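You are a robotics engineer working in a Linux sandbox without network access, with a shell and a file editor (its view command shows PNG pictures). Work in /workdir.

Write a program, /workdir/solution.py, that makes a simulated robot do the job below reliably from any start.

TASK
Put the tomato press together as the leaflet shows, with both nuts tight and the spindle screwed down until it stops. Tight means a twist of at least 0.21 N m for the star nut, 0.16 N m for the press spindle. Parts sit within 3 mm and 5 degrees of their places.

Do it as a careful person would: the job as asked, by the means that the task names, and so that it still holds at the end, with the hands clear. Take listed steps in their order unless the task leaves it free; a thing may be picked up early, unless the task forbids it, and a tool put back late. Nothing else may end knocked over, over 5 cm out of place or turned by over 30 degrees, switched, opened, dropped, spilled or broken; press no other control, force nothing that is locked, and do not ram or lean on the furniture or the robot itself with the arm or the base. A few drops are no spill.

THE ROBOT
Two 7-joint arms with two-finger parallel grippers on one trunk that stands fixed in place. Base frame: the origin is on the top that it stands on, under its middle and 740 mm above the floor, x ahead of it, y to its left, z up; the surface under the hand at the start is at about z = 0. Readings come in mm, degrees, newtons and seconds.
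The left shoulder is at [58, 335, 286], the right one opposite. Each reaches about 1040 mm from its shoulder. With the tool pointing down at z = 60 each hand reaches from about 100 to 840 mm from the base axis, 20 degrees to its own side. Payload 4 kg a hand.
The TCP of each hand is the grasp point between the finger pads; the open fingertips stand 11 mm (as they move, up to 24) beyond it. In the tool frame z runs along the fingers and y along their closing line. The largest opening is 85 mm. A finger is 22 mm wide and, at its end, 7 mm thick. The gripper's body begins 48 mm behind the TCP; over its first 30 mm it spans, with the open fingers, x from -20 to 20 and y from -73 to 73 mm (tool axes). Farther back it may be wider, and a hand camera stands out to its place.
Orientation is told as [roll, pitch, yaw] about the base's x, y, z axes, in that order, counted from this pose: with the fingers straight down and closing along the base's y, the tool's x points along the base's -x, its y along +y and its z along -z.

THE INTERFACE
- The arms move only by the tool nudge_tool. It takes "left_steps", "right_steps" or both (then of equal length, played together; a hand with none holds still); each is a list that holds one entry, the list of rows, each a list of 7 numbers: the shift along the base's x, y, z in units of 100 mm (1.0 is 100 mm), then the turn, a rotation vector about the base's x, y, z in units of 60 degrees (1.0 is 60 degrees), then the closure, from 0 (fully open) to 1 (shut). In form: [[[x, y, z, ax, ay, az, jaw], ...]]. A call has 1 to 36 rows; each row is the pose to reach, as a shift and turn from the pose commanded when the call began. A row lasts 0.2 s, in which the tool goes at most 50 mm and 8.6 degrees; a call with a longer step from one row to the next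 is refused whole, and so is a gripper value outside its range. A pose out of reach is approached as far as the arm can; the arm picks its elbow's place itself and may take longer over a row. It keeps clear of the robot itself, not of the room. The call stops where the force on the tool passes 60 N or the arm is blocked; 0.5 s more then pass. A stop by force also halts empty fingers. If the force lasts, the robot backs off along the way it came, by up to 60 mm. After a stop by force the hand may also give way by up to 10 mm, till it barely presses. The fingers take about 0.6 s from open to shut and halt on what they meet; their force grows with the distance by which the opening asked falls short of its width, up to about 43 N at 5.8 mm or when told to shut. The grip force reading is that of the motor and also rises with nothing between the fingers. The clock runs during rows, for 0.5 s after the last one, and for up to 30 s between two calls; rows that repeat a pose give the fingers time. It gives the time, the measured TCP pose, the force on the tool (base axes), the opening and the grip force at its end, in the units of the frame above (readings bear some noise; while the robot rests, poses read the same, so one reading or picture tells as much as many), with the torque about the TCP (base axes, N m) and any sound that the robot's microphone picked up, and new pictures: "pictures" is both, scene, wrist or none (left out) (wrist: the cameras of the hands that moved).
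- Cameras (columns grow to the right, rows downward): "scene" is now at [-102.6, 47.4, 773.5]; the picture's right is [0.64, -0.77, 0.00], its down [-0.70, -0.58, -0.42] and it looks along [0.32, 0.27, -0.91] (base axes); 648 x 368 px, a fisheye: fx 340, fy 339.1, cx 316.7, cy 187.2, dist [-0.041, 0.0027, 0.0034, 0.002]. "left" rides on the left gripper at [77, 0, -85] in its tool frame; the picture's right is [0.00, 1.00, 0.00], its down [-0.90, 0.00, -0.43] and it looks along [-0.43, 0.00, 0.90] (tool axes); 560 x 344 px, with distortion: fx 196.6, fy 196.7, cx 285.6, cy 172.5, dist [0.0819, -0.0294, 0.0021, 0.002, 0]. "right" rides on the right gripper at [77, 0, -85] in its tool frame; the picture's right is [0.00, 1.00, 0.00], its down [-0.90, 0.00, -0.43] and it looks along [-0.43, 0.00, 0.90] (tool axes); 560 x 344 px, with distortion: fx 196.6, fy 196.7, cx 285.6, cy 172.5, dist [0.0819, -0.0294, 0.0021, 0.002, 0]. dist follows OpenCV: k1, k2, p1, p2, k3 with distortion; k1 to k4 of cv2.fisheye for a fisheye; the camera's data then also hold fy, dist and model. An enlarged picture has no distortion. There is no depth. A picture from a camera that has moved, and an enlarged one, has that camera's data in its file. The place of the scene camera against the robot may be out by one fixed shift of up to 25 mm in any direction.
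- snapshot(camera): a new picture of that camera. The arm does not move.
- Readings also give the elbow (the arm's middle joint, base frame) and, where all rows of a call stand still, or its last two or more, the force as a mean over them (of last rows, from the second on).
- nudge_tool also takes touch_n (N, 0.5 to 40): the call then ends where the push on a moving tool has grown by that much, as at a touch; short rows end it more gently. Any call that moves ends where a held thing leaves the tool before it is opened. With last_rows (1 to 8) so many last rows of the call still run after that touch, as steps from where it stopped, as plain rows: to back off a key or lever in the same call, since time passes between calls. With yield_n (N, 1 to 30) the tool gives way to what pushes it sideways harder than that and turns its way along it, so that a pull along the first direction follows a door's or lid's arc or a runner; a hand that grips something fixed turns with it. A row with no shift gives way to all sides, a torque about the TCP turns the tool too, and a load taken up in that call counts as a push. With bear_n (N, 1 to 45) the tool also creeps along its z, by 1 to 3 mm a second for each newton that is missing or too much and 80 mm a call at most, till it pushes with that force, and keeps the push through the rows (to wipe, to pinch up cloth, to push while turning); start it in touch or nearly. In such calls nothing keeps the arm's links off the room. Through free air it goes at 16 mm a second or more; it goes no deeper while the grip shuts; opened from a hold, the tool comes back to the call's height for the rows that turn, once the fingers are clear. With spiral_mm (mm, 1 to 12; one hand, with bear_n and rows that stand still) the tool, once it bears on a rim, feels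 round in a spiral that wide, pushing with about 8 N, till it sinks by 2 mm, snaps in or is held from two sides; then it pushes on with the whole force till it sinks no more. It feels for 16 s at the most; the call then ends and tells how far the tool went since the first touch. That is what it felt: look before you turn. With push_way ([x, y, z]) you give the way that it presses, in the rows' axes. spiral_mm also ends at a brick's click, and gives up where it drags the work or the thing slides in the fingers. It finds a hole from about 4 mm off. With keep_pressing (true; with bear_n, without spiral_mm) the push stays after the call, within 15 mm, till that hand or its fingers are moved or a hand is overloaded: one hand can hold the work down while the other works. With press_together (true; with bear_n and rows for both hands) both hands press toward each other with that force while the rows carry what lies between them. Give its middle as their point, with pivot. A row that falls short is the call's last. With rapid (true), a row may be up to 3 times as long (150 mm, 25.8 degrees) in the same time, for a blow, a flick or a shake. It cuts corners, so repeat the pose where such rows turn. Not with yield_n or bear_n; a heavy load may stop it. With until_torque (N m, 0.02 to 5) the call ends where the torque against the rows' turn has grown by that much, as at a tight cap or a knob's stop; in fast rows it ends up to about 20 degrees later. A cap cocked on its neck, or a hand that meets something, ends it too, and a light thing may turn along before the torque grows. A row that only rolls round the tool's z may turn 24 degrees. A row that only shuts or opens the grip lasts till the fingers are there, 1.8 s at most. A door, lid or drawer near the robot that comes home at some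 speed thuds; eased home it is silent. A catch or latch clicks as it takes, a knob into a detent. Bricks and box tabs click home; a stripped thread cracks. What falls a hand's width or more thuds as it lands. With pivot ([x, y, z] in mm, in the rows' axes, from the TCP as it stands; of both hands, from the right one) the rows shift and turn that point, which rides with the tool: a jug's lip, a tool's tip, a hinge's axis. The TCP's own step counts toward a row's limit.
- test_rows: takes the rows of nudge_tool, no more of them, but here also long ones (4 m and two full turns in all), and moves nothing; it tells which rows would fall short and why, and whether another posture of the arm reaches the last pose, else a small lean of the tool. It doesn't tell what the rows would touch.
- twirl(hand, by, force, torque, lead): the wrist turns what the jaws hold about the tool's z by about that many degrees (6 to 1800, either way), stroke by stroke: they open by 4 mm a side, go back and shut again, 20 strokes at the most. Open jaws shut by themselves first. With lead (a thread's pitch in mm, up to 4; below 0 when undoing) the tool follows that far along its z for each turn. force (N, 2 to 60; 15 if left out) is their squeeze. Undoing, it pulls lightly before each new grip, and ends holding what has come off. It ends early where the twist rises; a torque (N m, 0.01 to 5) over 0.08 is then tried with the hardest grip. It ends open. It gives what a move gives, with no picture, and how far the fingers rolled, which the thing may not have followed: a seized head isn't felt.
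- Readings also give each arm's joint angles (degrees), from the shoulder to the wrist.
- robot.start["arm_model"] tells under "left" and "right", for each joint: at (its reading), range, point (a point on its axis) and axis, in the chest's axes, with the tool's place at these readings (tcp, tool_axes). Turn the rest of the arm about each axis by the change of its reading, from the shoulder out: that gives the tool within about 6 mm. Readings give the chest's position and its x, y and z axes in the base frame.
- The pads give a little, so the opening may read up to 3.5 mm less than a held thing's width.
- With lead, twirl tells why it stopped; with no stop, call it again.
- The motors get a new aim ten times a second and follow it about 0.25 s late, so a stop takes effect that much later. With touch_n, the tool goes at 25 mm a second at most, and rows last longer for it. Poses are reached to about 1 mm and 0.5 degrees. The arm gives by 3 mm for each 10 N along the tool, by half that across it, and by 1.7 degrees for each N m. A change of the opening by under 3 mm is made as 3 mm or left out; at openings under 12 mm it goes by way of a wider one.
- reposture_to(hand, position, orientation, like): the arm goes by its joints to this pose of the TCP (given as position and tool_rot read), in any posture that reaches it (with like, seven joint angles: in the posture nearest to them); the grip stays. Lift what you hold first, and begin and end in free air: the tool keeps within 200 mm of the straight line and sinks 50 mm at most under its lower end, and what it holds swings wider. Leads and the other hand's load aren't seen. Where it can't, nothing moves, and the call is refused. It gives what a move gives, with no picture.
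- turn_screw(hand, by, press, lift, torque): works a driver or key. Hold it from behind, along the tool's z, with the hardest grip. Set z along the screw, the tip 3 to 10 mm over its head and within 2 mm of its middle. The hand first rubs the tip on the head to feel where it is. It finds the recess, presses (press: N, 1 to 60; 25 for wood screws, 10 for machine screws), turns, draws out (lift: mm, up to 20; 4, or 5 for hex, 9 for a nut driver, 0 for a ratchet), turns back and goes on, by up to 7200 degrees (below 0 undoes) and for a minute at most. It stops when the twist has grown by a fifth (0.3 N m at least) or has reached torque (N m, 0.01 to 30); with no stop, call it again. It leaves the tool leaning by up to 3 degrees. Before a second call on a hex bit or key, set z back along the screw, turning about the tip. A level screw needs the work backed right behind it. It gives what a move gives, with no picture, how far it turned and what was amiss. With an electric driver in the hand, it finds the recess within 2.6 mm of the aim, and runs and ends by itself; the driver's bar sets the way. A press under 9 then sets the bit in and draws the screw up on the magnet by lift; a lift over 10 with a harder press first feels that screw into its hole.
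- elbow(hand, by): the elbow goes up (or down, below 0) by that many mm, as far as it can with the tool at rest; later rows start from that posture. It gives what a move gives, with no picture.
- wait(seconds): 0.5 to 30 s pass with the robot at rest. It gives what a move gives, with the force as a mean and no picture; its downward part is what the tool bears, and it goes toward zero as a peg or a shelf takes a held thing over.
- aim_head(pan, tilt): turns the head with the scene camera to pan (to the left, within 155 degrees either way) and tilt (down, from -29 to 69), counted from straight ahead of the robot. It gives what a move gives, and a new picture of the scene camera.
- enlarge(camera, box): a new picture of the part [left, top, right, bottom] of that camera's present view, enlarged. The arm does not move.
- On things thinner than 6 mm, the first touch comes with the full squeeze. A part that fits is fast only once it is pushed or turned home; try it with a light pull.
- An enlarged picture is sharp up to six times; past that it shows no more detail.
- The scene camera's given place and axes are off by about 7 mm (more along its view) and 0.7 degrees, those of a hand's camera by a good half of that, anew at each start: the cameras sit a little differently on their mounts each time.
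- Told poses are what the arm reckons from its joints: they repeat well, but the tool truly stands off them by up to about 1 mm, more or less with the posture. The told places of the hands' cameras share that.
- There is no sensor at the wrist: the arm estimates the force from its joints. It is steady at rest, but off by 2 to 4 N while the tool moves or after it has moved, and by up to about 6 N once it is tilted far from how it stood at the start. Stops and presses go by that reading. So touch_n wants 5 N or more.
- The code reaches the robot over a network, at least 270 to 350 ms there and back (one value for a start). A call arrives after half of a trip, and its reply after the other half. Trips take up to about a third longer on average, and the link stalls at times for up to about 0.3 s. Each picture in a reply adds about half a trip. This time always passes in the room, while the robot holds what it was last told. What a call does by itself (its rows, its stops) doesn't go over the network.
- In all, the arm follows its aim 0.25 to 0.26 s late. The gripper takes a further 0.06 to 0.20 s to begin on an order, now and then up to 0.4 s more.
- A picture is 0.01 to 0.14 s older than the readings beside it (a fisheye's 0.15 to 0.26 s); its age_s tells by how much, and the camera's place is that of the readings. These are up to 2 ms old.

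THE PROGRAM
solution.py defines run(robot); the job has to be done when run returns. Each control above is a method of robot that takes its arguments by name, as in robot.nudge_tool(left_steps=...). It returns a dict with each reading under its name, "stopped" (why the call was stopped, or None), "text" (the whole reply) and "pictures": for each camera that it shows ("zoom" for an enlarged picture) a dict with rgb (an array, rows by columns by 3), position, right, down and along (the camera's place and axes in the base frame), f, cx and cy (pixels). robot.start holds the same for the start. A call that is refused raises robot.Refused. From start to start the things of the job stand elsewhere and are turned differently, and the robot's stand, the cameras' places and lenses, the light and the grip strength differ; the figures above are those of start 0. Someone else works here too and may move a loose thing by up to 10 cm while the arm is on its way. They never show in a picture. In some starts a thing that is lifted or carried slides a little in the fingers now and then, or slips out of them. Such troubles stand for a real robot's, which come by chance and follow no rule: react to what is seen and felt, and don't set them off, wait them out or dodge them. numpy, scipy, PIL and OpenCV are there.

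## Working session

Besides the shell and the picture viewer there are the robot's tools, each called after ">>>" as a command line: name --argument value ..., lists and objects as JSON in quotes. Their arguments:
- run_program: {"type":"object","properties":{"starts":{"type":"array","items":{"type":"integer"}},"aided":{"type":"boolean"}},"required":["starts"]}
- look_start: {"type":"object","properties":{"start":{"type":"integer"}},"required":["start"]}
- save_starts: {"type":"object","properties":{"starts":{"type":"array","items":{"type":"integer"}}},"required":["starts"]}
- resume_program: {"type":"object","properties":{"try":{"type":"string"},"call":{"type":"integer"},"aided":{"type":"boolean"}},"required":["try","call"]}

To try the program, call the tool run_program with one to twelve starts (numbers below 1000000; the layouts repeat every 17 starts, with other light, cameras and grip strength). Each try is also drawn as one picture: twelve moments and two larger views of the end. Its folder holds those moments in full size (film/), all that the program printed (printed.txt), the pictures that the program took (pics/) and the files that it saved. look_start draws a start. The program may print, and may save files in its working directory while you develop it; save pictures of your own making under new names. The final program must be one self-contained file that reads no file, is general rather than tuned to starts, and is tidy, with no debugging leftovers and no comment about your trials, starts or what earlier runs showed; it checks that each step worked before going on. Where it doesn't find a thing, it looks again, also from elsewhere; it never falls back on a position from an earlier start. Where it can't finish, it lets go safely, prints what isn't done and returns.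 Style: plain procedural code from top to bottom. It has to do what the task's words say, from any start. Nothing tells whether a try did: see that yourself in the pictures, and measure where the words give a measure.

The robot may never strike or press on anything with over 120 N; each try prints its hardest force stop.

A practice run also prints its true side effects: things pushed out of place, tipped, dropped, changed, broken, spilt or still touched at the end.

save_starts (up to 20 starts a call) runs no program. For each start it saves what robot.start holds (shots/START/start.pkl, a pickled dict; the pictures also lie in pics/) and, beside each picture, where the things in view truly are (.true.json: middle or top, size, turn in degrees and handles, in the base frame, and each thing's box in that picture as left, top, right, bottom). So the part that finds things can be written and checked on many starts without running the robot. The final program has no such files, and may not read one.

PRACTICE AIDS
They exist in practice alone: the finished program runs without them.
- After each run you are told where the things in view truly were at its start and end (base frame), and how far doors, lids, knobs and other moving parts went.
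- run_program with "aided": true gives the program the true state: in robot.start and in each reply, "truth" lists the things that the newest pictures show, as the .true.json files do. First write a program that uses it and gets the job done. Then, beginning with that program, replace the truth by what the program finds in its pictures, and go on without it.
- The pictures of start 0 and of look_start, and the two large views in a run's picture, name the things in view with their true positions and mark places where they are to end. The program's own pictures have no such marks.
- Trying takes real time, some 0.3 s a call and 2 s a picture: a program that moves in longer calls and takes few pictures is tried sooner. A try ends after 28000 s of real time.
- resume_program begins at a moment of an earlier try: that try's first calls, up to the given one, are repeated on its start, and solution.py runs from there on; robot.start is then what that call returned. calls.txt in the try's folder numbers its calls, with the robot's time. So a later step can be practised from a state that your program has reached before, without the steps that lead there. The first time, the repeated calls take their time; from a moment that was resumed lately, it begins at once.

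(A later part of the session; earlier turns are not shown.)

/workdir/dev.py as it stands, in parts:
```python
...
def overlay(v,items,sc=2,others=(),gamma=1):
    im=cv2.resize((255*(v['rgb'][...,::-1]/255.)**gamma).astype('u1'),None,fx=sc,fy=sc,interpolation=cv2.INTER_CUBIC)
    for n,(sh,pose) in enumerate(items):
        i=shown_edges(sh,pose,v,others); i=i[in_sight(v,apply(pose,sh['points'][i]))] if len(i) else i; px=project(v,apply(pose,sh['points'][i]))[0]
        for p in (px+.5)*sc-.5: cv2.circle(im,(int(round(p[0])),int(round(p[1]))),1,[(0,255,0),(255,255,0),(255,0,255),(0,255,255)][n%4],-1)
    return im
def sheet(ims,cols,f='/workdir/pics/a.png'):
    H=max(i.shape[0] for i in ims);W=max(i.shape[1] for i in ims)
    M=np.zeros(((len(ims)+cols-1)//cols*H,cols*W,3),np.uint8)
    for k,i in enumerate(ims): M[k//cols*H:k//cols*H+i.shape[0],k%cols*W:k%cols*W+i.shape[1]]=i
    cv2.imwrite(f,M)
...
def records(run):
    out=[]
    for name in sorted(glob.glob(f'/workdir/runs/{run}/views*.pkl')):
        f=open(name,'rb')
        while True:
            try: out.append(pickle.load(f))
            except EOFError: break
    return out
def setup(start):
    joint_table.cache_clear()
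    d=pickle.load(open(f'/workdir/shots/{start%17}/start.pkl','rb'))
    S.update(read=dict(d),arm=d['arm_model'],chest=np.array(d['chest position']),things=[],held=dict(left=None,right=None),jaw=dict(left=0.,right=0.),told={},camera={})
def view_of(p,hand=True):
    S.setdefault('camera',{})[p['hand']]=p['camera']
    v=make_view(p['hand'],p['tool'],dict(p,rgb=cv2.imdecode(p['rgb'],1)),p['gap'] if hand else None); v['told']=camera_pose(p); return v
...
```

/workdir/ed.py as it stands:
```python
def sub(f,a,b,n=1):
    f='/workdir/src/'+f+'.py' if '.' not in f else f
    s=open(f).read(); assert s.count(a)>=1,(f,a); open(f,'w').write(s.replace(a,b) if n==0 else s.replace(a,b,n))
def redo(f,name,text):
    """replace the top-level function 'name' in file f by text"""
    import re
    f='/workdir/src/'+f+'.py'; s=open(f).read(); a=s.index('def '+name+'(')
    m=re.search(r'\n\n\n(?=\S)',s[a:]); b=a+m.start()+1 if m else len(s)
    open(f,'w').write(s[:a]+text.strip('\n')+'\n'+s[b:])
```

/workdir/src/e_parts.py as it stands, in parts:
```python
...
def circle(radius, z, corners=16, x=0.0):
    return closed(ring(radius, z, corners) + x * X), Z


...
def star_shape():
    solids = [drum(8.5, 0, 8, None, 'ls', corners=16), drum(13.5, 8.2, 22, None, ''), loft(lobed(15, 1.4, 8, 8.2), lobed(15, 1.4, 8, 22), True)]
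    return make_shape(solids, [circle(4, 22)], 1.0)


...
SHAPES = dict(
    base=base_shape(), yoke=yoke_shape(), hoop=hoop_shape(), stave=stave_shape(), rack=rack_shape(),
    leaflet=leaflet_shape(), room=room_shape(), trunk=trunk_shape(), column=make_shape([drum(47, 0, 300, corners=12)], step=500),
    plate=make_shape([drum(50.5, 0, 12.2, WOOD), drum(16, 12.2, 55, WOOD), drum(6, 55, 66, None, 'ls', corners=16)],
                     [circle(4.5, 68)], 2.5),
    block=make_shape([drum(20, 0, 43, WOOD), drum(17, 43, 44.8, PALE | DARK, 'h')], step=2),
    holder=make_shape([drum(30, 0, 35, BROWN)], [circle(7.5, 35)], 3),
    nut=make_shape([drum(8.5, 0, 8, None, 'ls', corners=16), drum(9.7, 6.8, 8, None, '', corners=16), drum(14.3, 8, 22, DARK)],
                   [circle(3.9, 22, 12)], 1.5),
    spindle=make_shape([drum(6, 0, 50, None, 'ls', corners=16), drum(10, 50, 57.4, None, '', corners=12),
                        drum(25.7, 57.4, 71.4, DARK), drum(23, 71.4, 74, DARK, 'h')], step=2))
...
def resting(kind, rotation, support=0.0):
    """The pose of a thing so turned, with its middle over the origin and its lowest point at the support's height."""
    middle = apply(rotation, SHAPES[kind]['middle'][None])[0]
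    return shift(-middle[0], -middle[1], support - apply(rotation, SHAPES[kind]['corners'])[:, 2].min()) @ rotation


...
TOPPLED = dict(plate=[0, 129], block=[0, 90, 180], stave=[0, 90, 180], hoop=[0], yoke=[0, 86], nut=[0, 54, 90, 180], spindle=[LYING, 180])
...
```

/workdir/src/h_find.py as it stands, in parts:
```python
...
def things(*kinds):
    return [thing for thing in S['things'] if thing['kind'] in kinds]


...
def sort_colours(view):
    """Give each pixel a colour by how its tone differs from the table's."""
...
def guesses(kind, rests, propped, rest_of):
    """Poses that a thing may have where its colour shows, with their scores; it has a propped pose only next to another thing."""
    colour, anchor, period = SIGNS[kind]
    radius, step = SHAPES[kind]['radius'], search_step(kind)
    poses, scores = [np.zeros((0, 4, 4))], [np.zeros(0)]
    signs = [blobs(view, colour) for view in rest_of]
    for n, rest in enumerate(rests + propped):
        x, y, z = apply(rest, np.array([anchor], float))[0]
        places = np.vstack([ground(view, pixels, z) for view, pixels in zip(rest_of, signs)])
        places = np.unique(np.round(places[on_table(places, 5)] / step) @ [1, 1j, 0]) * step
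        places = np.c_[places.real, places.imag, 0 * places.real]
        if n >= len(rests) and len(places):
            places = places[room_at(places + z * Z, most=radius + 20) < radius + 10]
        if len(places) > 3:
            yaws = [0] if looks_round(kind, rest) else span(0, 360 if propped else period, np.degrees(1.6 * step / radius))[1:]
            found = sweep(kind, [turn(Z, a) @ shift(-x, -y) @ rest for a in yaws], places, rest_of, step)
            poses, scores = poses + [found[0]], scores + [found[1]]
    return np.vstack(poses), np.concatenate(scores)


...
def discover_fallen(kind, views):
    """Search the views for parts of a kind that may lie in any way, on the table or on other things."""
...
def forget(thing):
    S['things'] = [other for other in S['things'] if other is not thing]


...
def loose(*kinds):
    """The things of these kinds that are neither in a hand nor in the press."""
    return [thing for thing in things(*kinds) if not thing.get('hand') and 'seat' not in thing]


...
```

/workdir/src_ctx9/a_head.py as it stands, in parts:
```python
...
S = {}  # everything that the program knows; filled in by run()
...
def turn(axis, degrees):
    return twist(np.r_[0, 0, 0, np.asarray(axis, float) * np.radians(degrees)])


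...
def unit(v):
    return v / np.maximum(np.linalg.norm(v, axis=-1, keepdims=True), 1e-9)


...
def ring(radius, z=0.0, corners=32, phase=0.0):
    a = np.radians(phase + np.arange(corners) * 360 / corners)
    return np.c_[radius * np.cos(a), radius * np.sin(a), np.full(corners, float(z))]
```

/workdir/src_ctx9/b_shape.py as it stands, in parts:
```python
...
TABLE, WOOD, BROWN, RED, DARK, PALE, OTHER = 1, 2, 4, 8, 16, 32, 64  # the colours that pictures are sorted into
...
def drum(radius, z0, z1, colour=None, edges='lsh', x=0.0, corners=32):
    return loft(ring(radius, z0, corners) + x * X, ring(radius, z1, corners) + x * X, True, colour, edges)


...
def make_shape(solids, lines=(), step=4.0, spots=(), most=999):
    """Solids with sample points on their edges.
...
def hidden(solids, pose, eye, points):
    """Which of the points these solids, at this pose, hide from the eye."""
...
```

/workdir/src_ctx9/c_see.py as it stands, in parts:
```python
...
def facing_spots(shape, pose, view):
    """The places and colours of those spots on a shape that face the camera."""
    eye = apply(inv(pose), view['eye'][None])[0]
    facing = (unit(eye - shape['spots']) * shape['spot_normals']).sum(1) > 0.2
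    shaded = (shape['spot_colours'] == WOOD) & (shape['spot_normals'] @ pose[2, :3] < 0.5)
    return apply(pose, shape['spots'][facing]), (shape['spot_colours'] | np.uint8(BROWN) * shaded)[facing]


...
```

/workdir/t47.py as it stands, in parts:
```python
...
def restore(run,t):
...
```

View /workdir/pics/a.png

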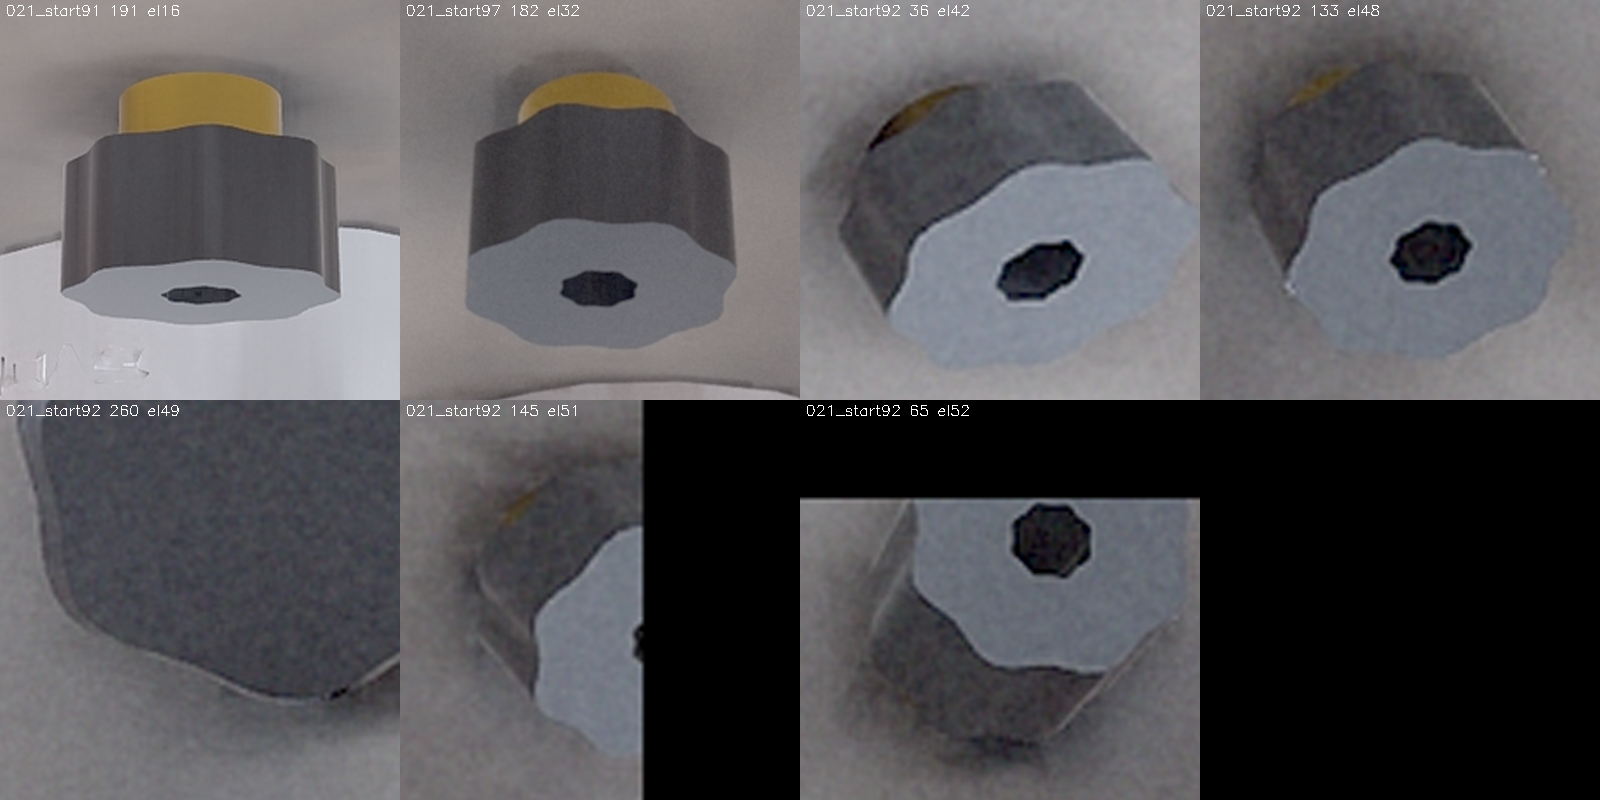

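```bash
cd /workdir; cat > /tmp/e.py <<'E'
from ed import *
sub('e_parts',"""    nut=make_shape([drum(8.5, 0, 8, None, 'ls', corners=16), drum(9.7, 6.8, 8, None, '', corners=16), drum(14.3, 8, 22, DARK)],
                   [circle(3.9, 22, 12)], 1.5),
""","""    nut=make_shape([drum(9, 0, 8, None, 'ls', corners=16), drum(9.7, 6.8, 8, None, '', corners=16), drum(14.3, 8, 22, DARK)],
                   [circle(3.9, 22, 12), (circle(4.4, 0, 12)[0], -Z)], 1.5,
                   [(ring(6.8, 0, 6), -Z, WOOD | BROWN | OTHER), (ring(12, 8, 8), -Z, DARK)]),
""")
sub('e_parts',"solids = [drum(8.5, 0, 8, None, 'ls', corners=16), drum(13.5","solids = [drum(9, 0, 8, None, 'ls', corners=16), drum(13.5")
sub('h_find',"""        places = np.unique(np.round(places[on_table""","""        if kind == 'nut' and rest[2, 2] < -0.8:  # its brass end hides the dark middle
            places = (places[:, None] + ring(9, 0, 8)).reshape(-1, 3)
        places = np.unique(np.round(places[on_table""")
sub('h_find',"        if n >= len(rests) and len(places):","        if n >= len(rests) and len(places) and colour not in (WOOD, RED):")
sub('h_find','''"""Poses that a thing may have where its colour shows, with their scores; it has a propped pose only next to another thing."""''','''"""Poses that a thing may have where its colour shows, with their scores. If that is a common one, it is propped only on known things."""''')
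E
PYTHONPATH=/workdir python3 /tmp/e.py
cat > t76.py <<'E'
from dev import *
setup(0); S['things']=[]
for kind in TOPPLED:
    for tilt in sorted({*TOPPLED[kind],*range(0,181,30)}):
        pose=resting(kind,turn(X,tilt)); out=[]
        for off in (0,20,45):
            worst=(9,0)
            for az in range(0,360,45):
                eye=(turn(Z,az)@turn(Y,off))[:3,2]*280; v=dict(eye=eye)
                pts,col=facing_spots(SHAPES[kind],pose,v)
                sh=~hidden(SHAPES[kind]['solids'],pose,eye,pts+1.5*unit(eye-pts)) if len(pts) else np.zeros(1)
                worst=min(worst,(round(sh.mean(),2),int(sh.sum())))
            out.append(worst)
        if min(o[0] for o in out)<.45 or min(o[1] for o in out)<5: print(kind,tilt,[(float(a),b) for a,b in out])
E
python3 t76.py
cat > t77.py <<'E'
from t47 import *
import dev
# t77.py run kind pic...: discover_fallen on single pictures
def mlog(*a):
    if 'fallen' in a[0]: print('   ',*[np.round(x,1) if isinstance(x,(float,np.ndarray)) else x for x in a],end='')
dev.log=mlog; dev.check=lambda t:''
run,kind=sys.argv[1:3]; R=records(run); ims=[]
for i in map(int,sys.argv[3:]):
    restore(run,R[i]['t']); p=R[i]; S.update(things=p['things'],seated=[t for t in p['things'] if 'seat' in t]); v=view_of(p); sort_colours(v)
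    if kind!='stave':
        for th in loose(kind): forget(th)
    for th in loose(*os.environ.get('FORGET','').split()): forget(th)
    before=list(S['things']); t0=time.time(); discover_fallen(kind,[v]); print(' |',i,p['tag'],'cpu',round(time.time()-t0,1))
    ims.append(overlay(v,[(SHAPES[t['kind']],t['pose']) for t in S['things'][len(before):]],1.2))
sheet(ims,2)
E
python3 t77.py 021_start92 nut 203 204 205 206 217 218 219 225 226 227; FORGET=block python3 t77.py 021_start85 plate 11 12 13 14 15
```

```text
stave 0 [(0.0, 0), (0.5, 6), (0.5, 6)]
stave 30 [(0.67, 12), (0.0, 0), (0.5, 6)]
stave 60 [(1.0, 18), (0.67, 12), (0.0, 0)]
stave 120 [(1.0, 12), (1.0, 12), (0.0, 0)]
stave 150 [(1.0, 12), (0.0, 0), (0.0, 0)]
stave 180 [(0.0, 0), (0.0, 0), (0.0, 0)]
hoop 30 [(1.0, 20), (1.0, 20), (0.0, 0)]
hoop 60 [(1.0, 20), (0.0, 0), (0.0, 0)]
hoop 90 [(0.0, 0), (0.0, 0), (0.0, 0)]
hoop 120 [(0.0, 0), (0.0, 0), (0.0, 0)]
hoop 150 [(0.0, 0), (0.0, 0), (0.0, 0)]
hoop 180 [(0.0, 0), (0.0, 0), (0.0, 0)]
 | 203 hunt cpu 2.8
       fallen nut [544.7 264.2  11. ] 180.0 0.76 0.33  | 204 hunt cpu 3.3
       fallen nut [544.3 262.3  11. ] 180.0 0.84 0.22  | 205 hunt cpu 2.7
 | 206 hunt cpu 2.8
       fallen nut [544.4 264.4  11. ] 180.0 0.78 0.24  | 217 borne_out_again cpu 2.7
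       fallen nut [544.2 262.   11. ] 180.0 0.72 0.24  | 218 borne_out_again cpu 3.7
       fallen nut [546. 263.  11.] 180.0 0.72 0.23  | 219 borne_out_again cpu 2.4
       fallen nut [544.3 264.1  11. ] 180.0 0.75 0.29  | 225 borne_out_again cpu 2.9
       fallen nut [543.7 262.3  11. ] 180.0 0.80 0.27  | 226 borne_out_again cpu 3.5
       fallen nut [547.8 262.7  17.6] 179.0 0.88 0.28  | 227 borne_out_again cpu 2.4
       fallen plate [194.7 126.7  57.5] 40.7 0.72 0.22  | 11 hunt cpu 4.8
 | 12 hunt cpu 4.5
       fallen plate [198.7 126.5  56.6] 40.9 0.75 0.22  | 13 hunt cpu 5.2
       fallen plate [197.2 126.9  57.3] 40.3 0.80 0.30  | 14 examine cpu 6.7
       fallen plate [197.7 126.6  55.7] 40.1 0.74 0.34  | 15 examine cpu 6.1
```

```bash
cd /workdir; ls; wc -l src/*.py
```

```text
all.sh
basepar.pkl
build.py
dev.py
devrun.py
e1.py
e2.py
e3.py
e4.py
e5.py
e6.py
e7.py
e8.py
ed.py
fingpar.pkl
fix008L.npy
fix008R.npy
lg.sh
lst.py
mock.py
mont.py
p1.py
p2.py
p3.py
p4.py
p5.py
pics
rep.py
runs
shots
solution.py
src
src_ctx3
src_ctx4
src_ctx5
src_ctx6
src_ctx7
src_ctx9
start0
t1.py
t10.py
t11.py
t12.py
t13.py
t14.py
t15.py
t16.py
t17.py
t18.py
t19.py
t2.py
t20.py
t21.py
t22.py
t23.py
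t24.py
t25.py
t26.py
t27.py
t28.py
t29.py
t3.py
t30.py
t31.py
t32.py
t33.py
t34.py
t35.py
t36.py
t37.py
t38.py
t39.py
t4.py
t40.py
t41.py
t42.py
t43.py
t44.py
t45.py
t46.py
t47.py
t48.py
t49.py
t5.py
t50.py
t51.py
t52.py
t53.py
t54.py
t55.py
t56.py
t57.py
t58.py
t59.py
t6.py
t60.py
t61.py
t62.py
t63.py
t64.py
t65.py
t66.py
t67.py
t68.py
t69.py
t7.py
t70.py
t71.py
t72.py
t73.py
t74.py
t75.py
t76.py
t77.py
t8.py
t9.py
x1.py
x2.py
x3.py
x4.py
x5.py
xlib.py
    96 src/a_head.py
   155 src/b_shape.py
   194 src/c_see.py
   119 src/d_arm.py
   156 src/e_parts.py
   273 src/f_move.py
    47 src/g_look.py
   437 src/h_find.py
   315 src/i_plan.py
   348 src/j_handle.py
   227 src/k_job.py
  2367 total
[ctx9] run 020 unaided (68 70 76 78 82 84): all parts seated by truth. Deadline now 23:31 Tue
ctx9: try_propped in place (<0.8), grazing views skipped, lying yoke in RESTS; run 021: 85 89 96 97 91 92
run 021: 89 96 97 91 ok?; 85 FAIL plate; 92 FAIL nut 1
```

```bash
cd /workdir; cat src/a_head.py src/b_shape.py src/e_parts.py
```

```text
"""Put the tomato press together: plate, thrust block, ten staves, hoop, yoke, two nuts, spindle.

Lengths are in mm and angles in degrees. A pose is a 4x4 matrix in the robot's base frame.
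"""
import functools

import cv2
import numpy as np
from scipy.spatial.transform import Rotation

cv2.setNumThreads(1)

S = {}  # everything that the program knows; filled in by run()

X, Y, Z = np.eye(3)
DOWN = np.diag([-1.0, 1.0, -1.0, 1.0])  # the tool with its fingers straight down


# ---------------------------------------------------------------- poses

def shift(x=0.0, y=0.0, z=0.0):
    pose = np.eye(4)
    pose[:3, 3] = x, y, z
    return pose


def turn(axis, degrees):
    return twist(np.r_[0, 0, 0, np.asarray(axis, float) * np.radians(degrees)])


def twist(six):
    """The pose with this shift and this rotation vector (radians)."""
    pose = shift(*six[:3])
    pose[:3, :3] = cv2.Rodrigues(np.array(six[3:], float))[0]
    return pose


def inv(pose):
    return np.linalg.inv(pose)


def apply(pose, points):
    """Points carried by one pose, or by each of a stack of poses."""
    return points @ np.swapaxes(pose[..., :3, :3], -1, -2) + pose[..., None, :3, 3]


def unit(v):
    return v / np.maximum(np.linalg.norm(v, axis=-1, keepdims=True), 1e-9)


def rotvec(a, b):
    """The turn from pose a to pose b, about the base's axes, in degrees."""
    r = b[..., :3, :3] @ np.swapaxes(a[..., :3, :3], -1, -2)
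    sine = np.stack([r[..., 2, 1] - r[..., 1, 2], r[..., 0, 2] - r[..., 2, 0], r[..., 1, 0] - r[..., 0, 1]], -1) / 2
    size = np.arctan2(np.linalg.norm(sine, axis=-1), (np.trace(r, axis1=-2, axis2=-1) - 1) / 2)
    return np.degrees(unit(sine + 2e-9 * Z) * size[..., None])


def distance(a, b):
    return np.linalg.norm(a[..., :3, 3] - b[..., :3, 3], axis=-1)


def angle(a, b):
    return np.linalg.norm(rotvec(a, b), axis=-1)


def lean(pose):
    """How far the pose's z axis is from plumb, up or down."""
    return np.degrees(np.arccos(np.minimum(np.abs(pose[..., 2, 2]), 1)))


def tilt_of(pose):
    """How far the pose's z axis is from straight up."""
    return np.degrees(np.arccos(np.clip(pose[..., 2, 2], -1, 1)))


def heading(v):
    return np.degrees(np.arctan2(v[..., 1], v[..., 0]))


def wrap(degrees):
    return (degrees + 180) % 360 - 180


def grid(*axes):
    return np.stack(np.meshgrid(*axes, indexing='ij'), -1).reshape(-1, len(axes)).astype(float)


def span(low, high, step):
    return np.linspace(low, high, int(np.ceil((high - low) / step)) + 1)


def ring(radius, z=0.0, corners=32, phase=0.0):
    a = np.radians(phase + np.arange(corners) * 360 / corners)
    return np.c_[radius * np.cos(a), radius * np.sin(a), np.full(corners, float(z))]


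# ---------------------------------------------------------------- shapes

TABLE, WOOD, BROWN, RED, DARK, PALE, OTHER = 1, 2, 4, 8, 16, 32, 64  # the colours that pictures are sorted into


def loft(low, high, round_=False, colour=None, edges='lsh'):
    """A convex solid between two polygons; edges names those that show: low, side, high."""
    low, high = np.array(low, float), np.array(high, float)
    middle = (low.mean(0) + high.mean(0)) / 2
    normals = np.cross(np.roll(high, -1, 0) - low, high - np.roll(low, -1, 0))
    caps = [np.cross(p - p.mean(0), np.roll(p, -1, 0) - p.mean(0)).sum(0) for p in (low, high)]
    normals, anchors = unit(np.vstack([normals, caps])), np.vstack([low, low[0], high[0]])
    normals *= np.sign(((anchors - middle) * normals).sum(1))[:, None]
    corners, offsets = np.vstack([low, high]), (normals * anchors).sum(1)
    return dict(low=low, high=high, normals=normals, offsets=offsets, planes=np.c_[normals, offsets].astype(np.float32),
                middle=middle, radius=np.linalg.norm(corners - middle, axis=1).max(), round=round_, colour=colour, edges=edges,
                box=np.array([corners.min(0), corners.max(0)], np.float32)[..., None])


def oblong(x0, x1, y0, y1, z):
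    return np.array([[x0, y0, z], [x1, y0, z], [x1, y1, z], [x0, y1, z]], float)


def cuboid(x0, x1, y0, y1, z0, z1, colour=None, edges='lsh'):
    return loft(oblong(x0, x1, y0, y1, z0), oblong(x0, x1, y0, y1, z1), False, colour, edges)


def drum(radius, z0, z1, colour=None, edges='lsh', x=0.0, corners=32):
    return loft(ring(radius, z0, corners) + x * X, ring(radius, z1, corners) + x * X, True, colour, edges)


def slab(profile, half_width, colour=None, edges='lsh'):
    """A solid with this outline in the x-z plane."""
    return loft(*[[(x, y, z) for x, z in profile] for y in (-half_width, half_width)], False, colour, edges)


def lobed(radius, depth, lobes, z):
    outline = ring(1.0, 0.0, 8 * lobes)
    return outline * (radius - depth * (1 - np.cos(np.arange(8 * lobes) * np.pi / 4)) / 2)[:, None] + z * Z


def inside(solid, points, margin=0.0):
    return (points @ solid['normals'].T - solid['offsets']).max(-1) < margin


def skin(solids, step):
    """Points all over these solids, about a step apart."""
    points = []
    for solid in solids:
        low, high = solid['low'], solid['high']
        outlines = [low + part * (high - low) for part in span(0, 1, step / np.linalg.norm(high - low, axis=1).max())]
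        for cap in (low, high):
            size = np.linalg.norm(cap - cap.mean(0), axis=1).mean()
            outlines += [cap + part * (cap.mean(0) - cap) for part in span(0, 1, 1.3 * step / size)[1:]]
        dense = np.vstack([low, high] + [a + span(0, 1, step / (np.linalg.norm(b - a) + 1e-6))[:, None] * (b - a)
                                         for outline in outlines for a, b in zip(outline, np.roll(outline, -1, 0))])
        points.append(dense[np.unique(np.round(dense / (0.8 * step)), axis=0, return_index=True)[1]])
    points = np.vstack(points)
    return points[~np.any([inside(solid, points, -0.5) for solid in solids], 0)]


def face_spots(solid):
    """Points on a solid's faces, well within their edges, each with its normal and colour."""
    low, high, normals = solid['low'], solid['high'], solid['normals']
    faces = [([low[i - 1], low[i], high[i], high[i - 1]], normals[i - 1]) for i in range(0, len(low), 3 if solid['round'] else 1)]
    spots = []
    for cap, normal in ((low, normals[-2]), (high, normals[-1])):
        if len(cap) == 4:
            faces.append((cap, normal))
        else:
            spots += [(0.65 * corner + 0.35 * cap.mean(0), normal) for corner in cap[::1 + len(cap) // 16]]
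    for (a, b, c, d), normal in faces:
        counts = [int(np.clip(np.linalg.norm(side) / 14, 1, 7)) for side in (b - a, d - a)]
        for u, v in grid(*[(np.arange(count) + 0.5) / count for count in counts]):
            spots.append(((1 - v) * (a + u * (b - a)) + v * (d + u * (c - d)), normal))
    return [(point, normal, solid['colour']) for point, normal in spots]


def make_shape(solids, lines=(), step=4.0, spots=(), most=999):
    """Solids with sample points on their edges.

    A line is a polygon with its face's normal, or with two if it shows only in outline; spots are (points, normal, colour).
    """
    segments, spots = [], [(point, normal, colour) for points, normal, colour in spots for point in points]
    for solid in solids:
        low, high, normals = solid['low'], solid['high'], solid['normals']
        for i in range(len(low)):
            j = (i + 1) % len(low)
            for kind, a, b, other in (('l', low[i], low[j], -2), ('h', high[i], high[j], -1), ('s', low[j], high[j], j)):
                if kind in solid['edges']:
                    segments.append((a, b, normals[i], normals[other], kind == 's' and solid['round']))
        spots += [spot for spot in face_spots(solid) if spot[2] and not any(inside(other, spot[0] + spot[1]) for other in solids)]
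    for polygon, *normals in lines:
        segments += [(a, b, normals[0], normals[-1], len(normals) > 1) for a, b in zip(polygon[:-1], polygon[1:])]
    rows = []
    for a, b, first, second, outline_only in segments:
        count = int(np.clip(round(np.linalg.norm(b - a) / step), 1, most))
        rows += [np.r_[a + (b - a) * (k + 0.5) / count, unit(b - a), first, second, outline_only] for k in range(count)]
    rows = np.array(rows).reshape(-1, 13)
    corners = np.vstack([solid[k] for solid in solids for k in ('low', 'high')])
    return dict(solids=solids, points=rows[:, :3], along=rows[:, 3:6], first=rows[:, 6:9], second=rows[:, 9:12],
                outline_only=rows[:, 12] > 0, corners=corners, middle=(corners.min(0) + corners.max(0)) / 2,
                radius=np.ptp(corners, axis=0).max() / 2, spots=np.array([spot[0] for spot in spots]),
                spot_normals=np.array([spot[1] for spot in spots]), spot_colours=np.array([spot[2] for spot in spots], np.uint8))


def closed(polygon):
    return np.vstack([polygon, polygon[:1]])


def hidden(solids, pose, eye, points):
    """Which of the points these solids, at this pose, hide from the eye."""
    back = inv(pose)
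    eye = apply(back, eye[None])[0]
    rays = apply(back, points) - eye
    ways = unit(rays)
    result = np.zeros(len(points), bool)
    for solid in solids:
        to_middle = solid['middle'] - eye
        near = np.flatnonzero(~result & (np.square(ways @ to_middle) > to_middle @ to_middle - solid['radius'] ** 2))
        if len(near):
            slope = rays[near] @ solid['normals'].T
            cut = (solid['offsets'] - 0.25 - solid['normals'] @ eye) / np.where(np.abs(slope) < 1e-9, 1e-9, slope)
            enter = np.where(slope < 0, cut, 0).max(1)
            result[near] = enter < np.where(slope >= 0, cut, 1).min(1).clip(max=1)
    return result


def fingertip(opening):
    """How far the fingertips stand beyond the TCP at this opening."""
    return np.sqrt(57.15 ** 2 - (opening / 2 - 5.3) ** 2) - 32.4


def hand_solids(opening, link_width=20):
    """Two pads with their backs, two links, the palm, then the body and what is mounted on it."""
    half, tip = opening / 2, fingertip(opening)
    knee = -64 - 27 * opening / 85
    link = [(half + 1, tip - 39), (half + 15, tip - 39), (half + 33, tip - 49), (max(70, half + 30), knee), (55, -98), (7, -89)]
    pads, links = [], []
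    for side in (1, -1):
        pads += [cuboid(-11, 11, side * half, side * (half + 7), tip - 37.5, tip),
                 cuboid(-11, 11, side * (half + 7), side * (half + 13.5), tip - 42, tip - 6.5)]
        links.append(loft(*[[(x, side * y, z) for y, z in link] for x in (-link_width, link_width)]))
    return pads + links + [cuboid(-20, 20, -25, 25, -100, -46), drum(40, -230, -98, corners=12),
                           cuboid(-56, -30, -15, 15, -123, -83), cuboid(35, 99, -15, 15, -120, -78),
                           cuboid(30, 86, -46, 46, -162, -122)]


@functools.cache
def hand_points(opening):
    """Points on the hand, and the room that each needs around it."""
    solids = hand_solids(opening)
    groups = [skin(solids[:4], 8.5), skin(solids[4:7], 18), skin(solids[7:], 30)]
    return np.vstack(groups), np.repeat([0.0, 2.0, 5.0], [len(group) for group in groups])


# ---------------------------------------------------------------- the things

FLOOR = 18.0  # the inside of the base, above the table
POCKET = 61.2  # from the base's middle to that of a pocket
POST = 135.0  # from the base's middle to a post
POST_TOP = 88.2
TABLE_DEPTH = 814.0
STRETCH = 1300.0  # the length of table, from the wall, that the press's parts are laid out on


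def circle(radius, z, corners=16, x=0.0):
    return closed(ring(radius, z, corners) + x * X), Z


def base_shape():
    """x runs along the posts and the spout points along -y."""
    solids = [drum(92, 0, 32, None, '', corners=24), drum(72, 32, 42, None, '', corners=10),
              cuboid(-20, 20, -114, -88, 0, 31, None, '')]
    lines = [(ring(radius, 32.3, 24, -75)[:-1], Z) for radius in (92.3, 87.7)] + [circle(73.7, 42.5, 10)]
    for k in range(10):
        outer, tab = np.array([[67.5, -18, 42.5], [67.5, 18, 42.5]]), closed(oblong(52, 54.9, -13.2, 13.2, 42.4))
        lines += [(apply(turn(Z, 18 + 36 * k), polygon), Z) for polygon in (outer, tab)]
    for side in (1, -1):
        solids += [cuboid(side * 92, side * 151, -22.4, 22.4, 0, 13.6, None, 'h'),
                   drum(9, 13.6, POST_TOP, None, 'sh', side * POST, 16), drum(3.9, POST_TOP, 112.1, None, 'sh', side * POST, 12)]
        lines.append((np.array([[side * 23.3, -87, 32.3], [side * 9.5, -113, 32.3]]), Z))
    tops = np.vstack([ring(80, 32.5, 16), ring(35, 42.5, 8), grid([-140, -110, 110, 140], [-14, 14], [14])])
    return make_shape(solids, lines, spots=[(tops, Z, RED)])


def yoke_shape():
    solids, lines = [drum(15.8, 39, 64, RED, corners=24)], [circle(7.7, 64)]
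    for side in (1, -1):
        solids += [cuboid(side * 96, side * 150, -13.1, 13.1, 0, 11.8, RED),
                   slab([(side * x, z) for x, z in ((84, 0), (98, 0), (88, 49), (78, 55.5), (78, 40))], 11.3, RED),
                   slab([(side * x, z) for x, z in ((10, 40), (78, 40), (78, 55.5), (10, 59.8))], 11.3, RED, 'lh')]
        lines.append(circle(4.3, 11.8, 12, side * POST))
    return make_shape(solids, lines, 3)


def hoop_shape():
    """Segments of a ring; only the round edges show."""
    outer, inner = closed(ring(74.3, 0, 24)), closed(ring(55.5, 0, 24))
    sections = [np.array([a + 12 * Z, b, b + 16 * Z, a + 16 * Z]) for a, b in zip(inner, outer)]
    shape = make_shape([drum(74, 0, 16, corners=48)], [circle(55.5, 16, 48)], spots=[(ring(65, 16, 20), Z, PALE | DARK)])
    return dict(shape, solids=[loft(a, b) for a, b in zip(sections[:-1], sections[1:])])


def stave_shape():
    """x runs across its width and z along its length. The ends are tapered, from shoulders that show only faintly."""
    body = cuboid(-16, 16, -5, 5, -46, 46, WOOD, 's')
    ends = [loft(oblong(-16, 16, -5, 5, side * 46), oblong(-14.2, 14.2, -3.2, 3.2, side * 50), edges='sh') for side in (1, -1)]
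    lines = []
    for end in ends:
        for (a, b), flat, taper in zip(zip(end['low'], np.roll(end['low'], -1, 0)), body['normals'], end['normals']):
            lines += [(np.array([a, b]), flat, taper), (np.array([0.64 * a + 0.36 * b, 0.36 * a + 0.64 * b]), flat)]
    return dict(make_shape([body] + ends, lines, 1.0, most=22), solids=[cuboid(-15.9, 15.9, -4.9, 4.9, -48, 48)])


def rack_shape():
    slots = [(closed(oblong(x - 17.2, x + 17.2, y - 6, y + 6, 26)), Z) for x, y in grid(span(-96, 96, 48), [-30, 30])]
    return make_shape([cuboid(-121.7, 121.7, -48, 48, 0, 26, BROWN)], slots)


def leaflet_shape():
    """The board leans back along x from its front edge."""
    board = np.array([[0, -210, 1], [0, 210, 1], [143, 210, 265], [143, -210, 265.0]])
    margin = np.array([[143 * part, y, 265 * part] for part, y in grid([0.06, 0.35, 0.65, 0.94], [-195, -105, 0, 105, 195])])
    return make_shape([slab([(-3, 0), (195, 0), (146, 280)], 213, None, '')], [(closed(board), Z)], 8, [(margin, Z, PALE | DARK)])


def room_shape():
    """From the table's rear corner at the wall: x runs to the railing and y into the wall."""
    outline = oblong(0, TABLE_DEPTH, -1900, 0, 0)[[0, 3, 2, 1]]
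    wall, railing = cuboid(-1500, 1500, 0, 900, -100, 2000, None, ''), cuboid(TABLE_DEPTH + 15, TABLE_DEPTH + 200, -3000, 0, -100, 320, None, '')
    return make_shape([wall, railing], [(outline + 0.5 * Z, Z)], 20)


def trunk_shape():
    mast = loft(oblong(-45, 25, -18, 18, 110), oblong(-190, -50, -25, 25, 850))
    return make_shape([drum(54, 0, 85, corners=16), cuboid(-125, 72, -33, 33, 80, 115), mast], step=500)


def knob_shape():
    low, shoulder, top = lobed(27, 2.7, 6, 58), lobed(27, 2.7, 6, 70.7), lobed(24.3, 2.45, 6, 74)
    solids = [drum(6.6, 1.5, 58, None, 's', corners=24), loft(low, shoulder, True, None, 'ls'), loft(shoulder, top, True, None, 'lh')]
    return make_shape(solids, [(closed(ring(6.0, 0, 72)), Z)], 1.6)


def star_shape():
    solids = [drum(9, 0, 8, None, 'ls', corners=16), drum(13.5, 8.2, 22, None, ''), loft(lobed(15, 1.4, 8, 8.2), lobed(15, 1.4, 8, 22), True)]
    return make_shape(solids, [circle(4, 22)], 1.0)


def finger_marks():
    """Edges of the open gripper that its own camera sees."""
    marks = [[[11, 44, 6], [11, 44, -26.5], [11, 49.1, -26.5], [11, 49.1, 7.3], [11, 44, 7.3]],
             [[-11, 42.6, 6], [-11, 42.6, -20]], [[7, 42.6, 11.1], [-6, 42.6, 11.1]],
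             [[11, 0, -51], [11, 7.8, -48.9], [11, 15.1, -48.9], [11, 15.1, -51.4]],
             closed(ring(1.33, 0, 8))[:, [2, 0, 1]] + [11, 33.7, -53.5]]
    return make_shape([cuboid(-1, 1, -1, 1, -200, -199, None, '')],
                      [(np.array(mark, float) * [1, side, 1], X) for mark in marks for side in (1, -1)], 1.5)


SHAPES = dict(
    base=base_shape(), yoke=yoke_shape(), hoop=hoop_shape(), stave=stave_shape(), rack=rack_shape(),
    leaflet=leaflet_shape(), room=room_shape(), trunk=trunk_shape(), column=make_shape([drum(47, 0, 300, corners=12)], step=500),
    plate=make_shape([drum(50.5, 0, 12.2, WOOD), drum(16, 12.2, 55, WOOD), drum(6, 55, 66, None, 'ls', corners=16)],
                     [circle(4.5, 68)], 2.5),
    block=make_shape([drum(20, 0, 43, WOOD), drum(17, 43, 44.8, PALE | DARK, 'h')], step=2),
    holder=make_shape([drum(30, 0, 35, BROWN)], [circle(7.5, 35)], 3),
    nut=make_shape([drum(9, 0, 8, None, 'ls', corners=16), drum(9.7, 6.8, 8, None, '', corners=16), drum(14.3, 8, 22, DARK)],
                   [circle(3.9, 22, 12), (circle(4.4, 0, 12)[0], -Z)], 1.5,
                   [(ring(6.8, 0, 6), -Z, WOOD | BROWN | OTHER), (ring(12, 8, 8), -Z, DARK)]),
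    spindle=make_shape([drum(6, 0, 50, None, 'ls', corners=16), drum(10, 50, 57.4, None, '', corners=12),
                        drum(25.7, 57.4, 71.4, DARK), drum(23, 71.4, 74, DARK, 'h')], step=2))
LOBED = dict(spindle=knob_shape(), nut=star_shape())  # with their lobes, which tell when they are held close to the camera


def resting(kind, rotation, support=0.0):
    """The pose of a thing so turned, with its middle over the origin and its lowest point at the support's height."""
    middle = apply(rotation, SHAPES[kind]['middle'][None])[0]
    return shift(-middle[0], -middle[1], support - apply(rotation, SHAPES[kind]['corners'])[:, 2].min()) @ rotation


# for each kind: a colour that it shows at a point, and the turn after which it looks the same
SIGNS = dict(base=(RED, (80, 0, 32), 360), yoke=(RED, (40, 0, 55), 180), rack=(BROWN, (0, 0, 26), 180),
             plate=(WOOD, (0, 0, 12), 0), hoop=(PALE | DARK, (65, 0, 16), 0), block=(WOOD | PALE, (0, 0, 30), 0),
             holder=(BROWN, (17, 0, 35), 0), spindle=(DARK, (0, 0, 64), 360), nut=(DARK, (0, 0, 15), 0),
             stave=(WOOD, (0, 0, 0), 180))
# the ways a kind may rest, if not just upright on the table: its tilt about x and the height of its support
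LYING = 71.6
RESTS = dict(spindle=[(LYING, 0), (0, 4)], yoke=[(0, 0), (86, 0), (-86, 0)], stave=[(90, 0), (90, 12), (90, 26), (0, 0)])
# the tilts at which a part may come to rest on the bare table after a fall
TOPPLED = dict(plate=[0, 129], block=[0, 90, 180], stave=[0, 90, 180], hoop=[0], yoke=[0, 86], nut=[0, 54, 90, 180], spindle=[LYING, 180])
ROUND = ('plate', 'block', 'hoop', 'holder', 'nut', 'spindle')
COUNTS = dict(base=1, yoke=1, rack=1, plate=1, hoop=1, block=1, holder=1, spindle=1, nut=2, stave=10)

MAP_SIZE = 420  # the table's map, in cells of 5 mm
CELLS = grid(np.arange(MAP_SIZE) * 5 - 700, np.arange(MAP_SIZE) * 5 - 700, [0])

ENTRY = dict(plate=23, block=13, stave=23, hoop=12, yoke=24, nut=3, spindle=3)  # how far over its seat a part first meets the press
# the thread's pitch, the twist (N m) that leaves it safely tight, the part's height in the end and that of the fingertips that turn it
THREADS = dict(nut=dict(pitch=1.25, torque=0.32, end=POST_TOP + 12, tips=110), spindle=dict(pitch=4.0, torque=0.26, end=FLOOR + 107.5, tips=180))


def seats_for(kind, place=0):
    """The poses, in the base's frame, that a part may have in the press; place tells which pocket or post."""
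    if kind == 'stave':
        return np.array([turn(Z, 18 + 36 * place) @ shift(POCKET, 0, FLOOR + 50) @ turn(Z, yaw) @ turn(X, tilt)
                         for yaw, tilt in grid([90, 270], [0, 180])])
    x, z = dict(plate=(0, FLOOR), block=(0, FLOOR + 57), hoop=(0, FLOOR + 86), yoke=(0, POST_TOP),
                nut=(POST * (1 - 2 * place), 109), spindle=(0, POST_TOP + 62))[kind]
    return np.array([shift(x, 0, z) @ turn(Z, yaw) for yaw in range(0, 360, 180 if kind == 'yoke' else 15)])
```

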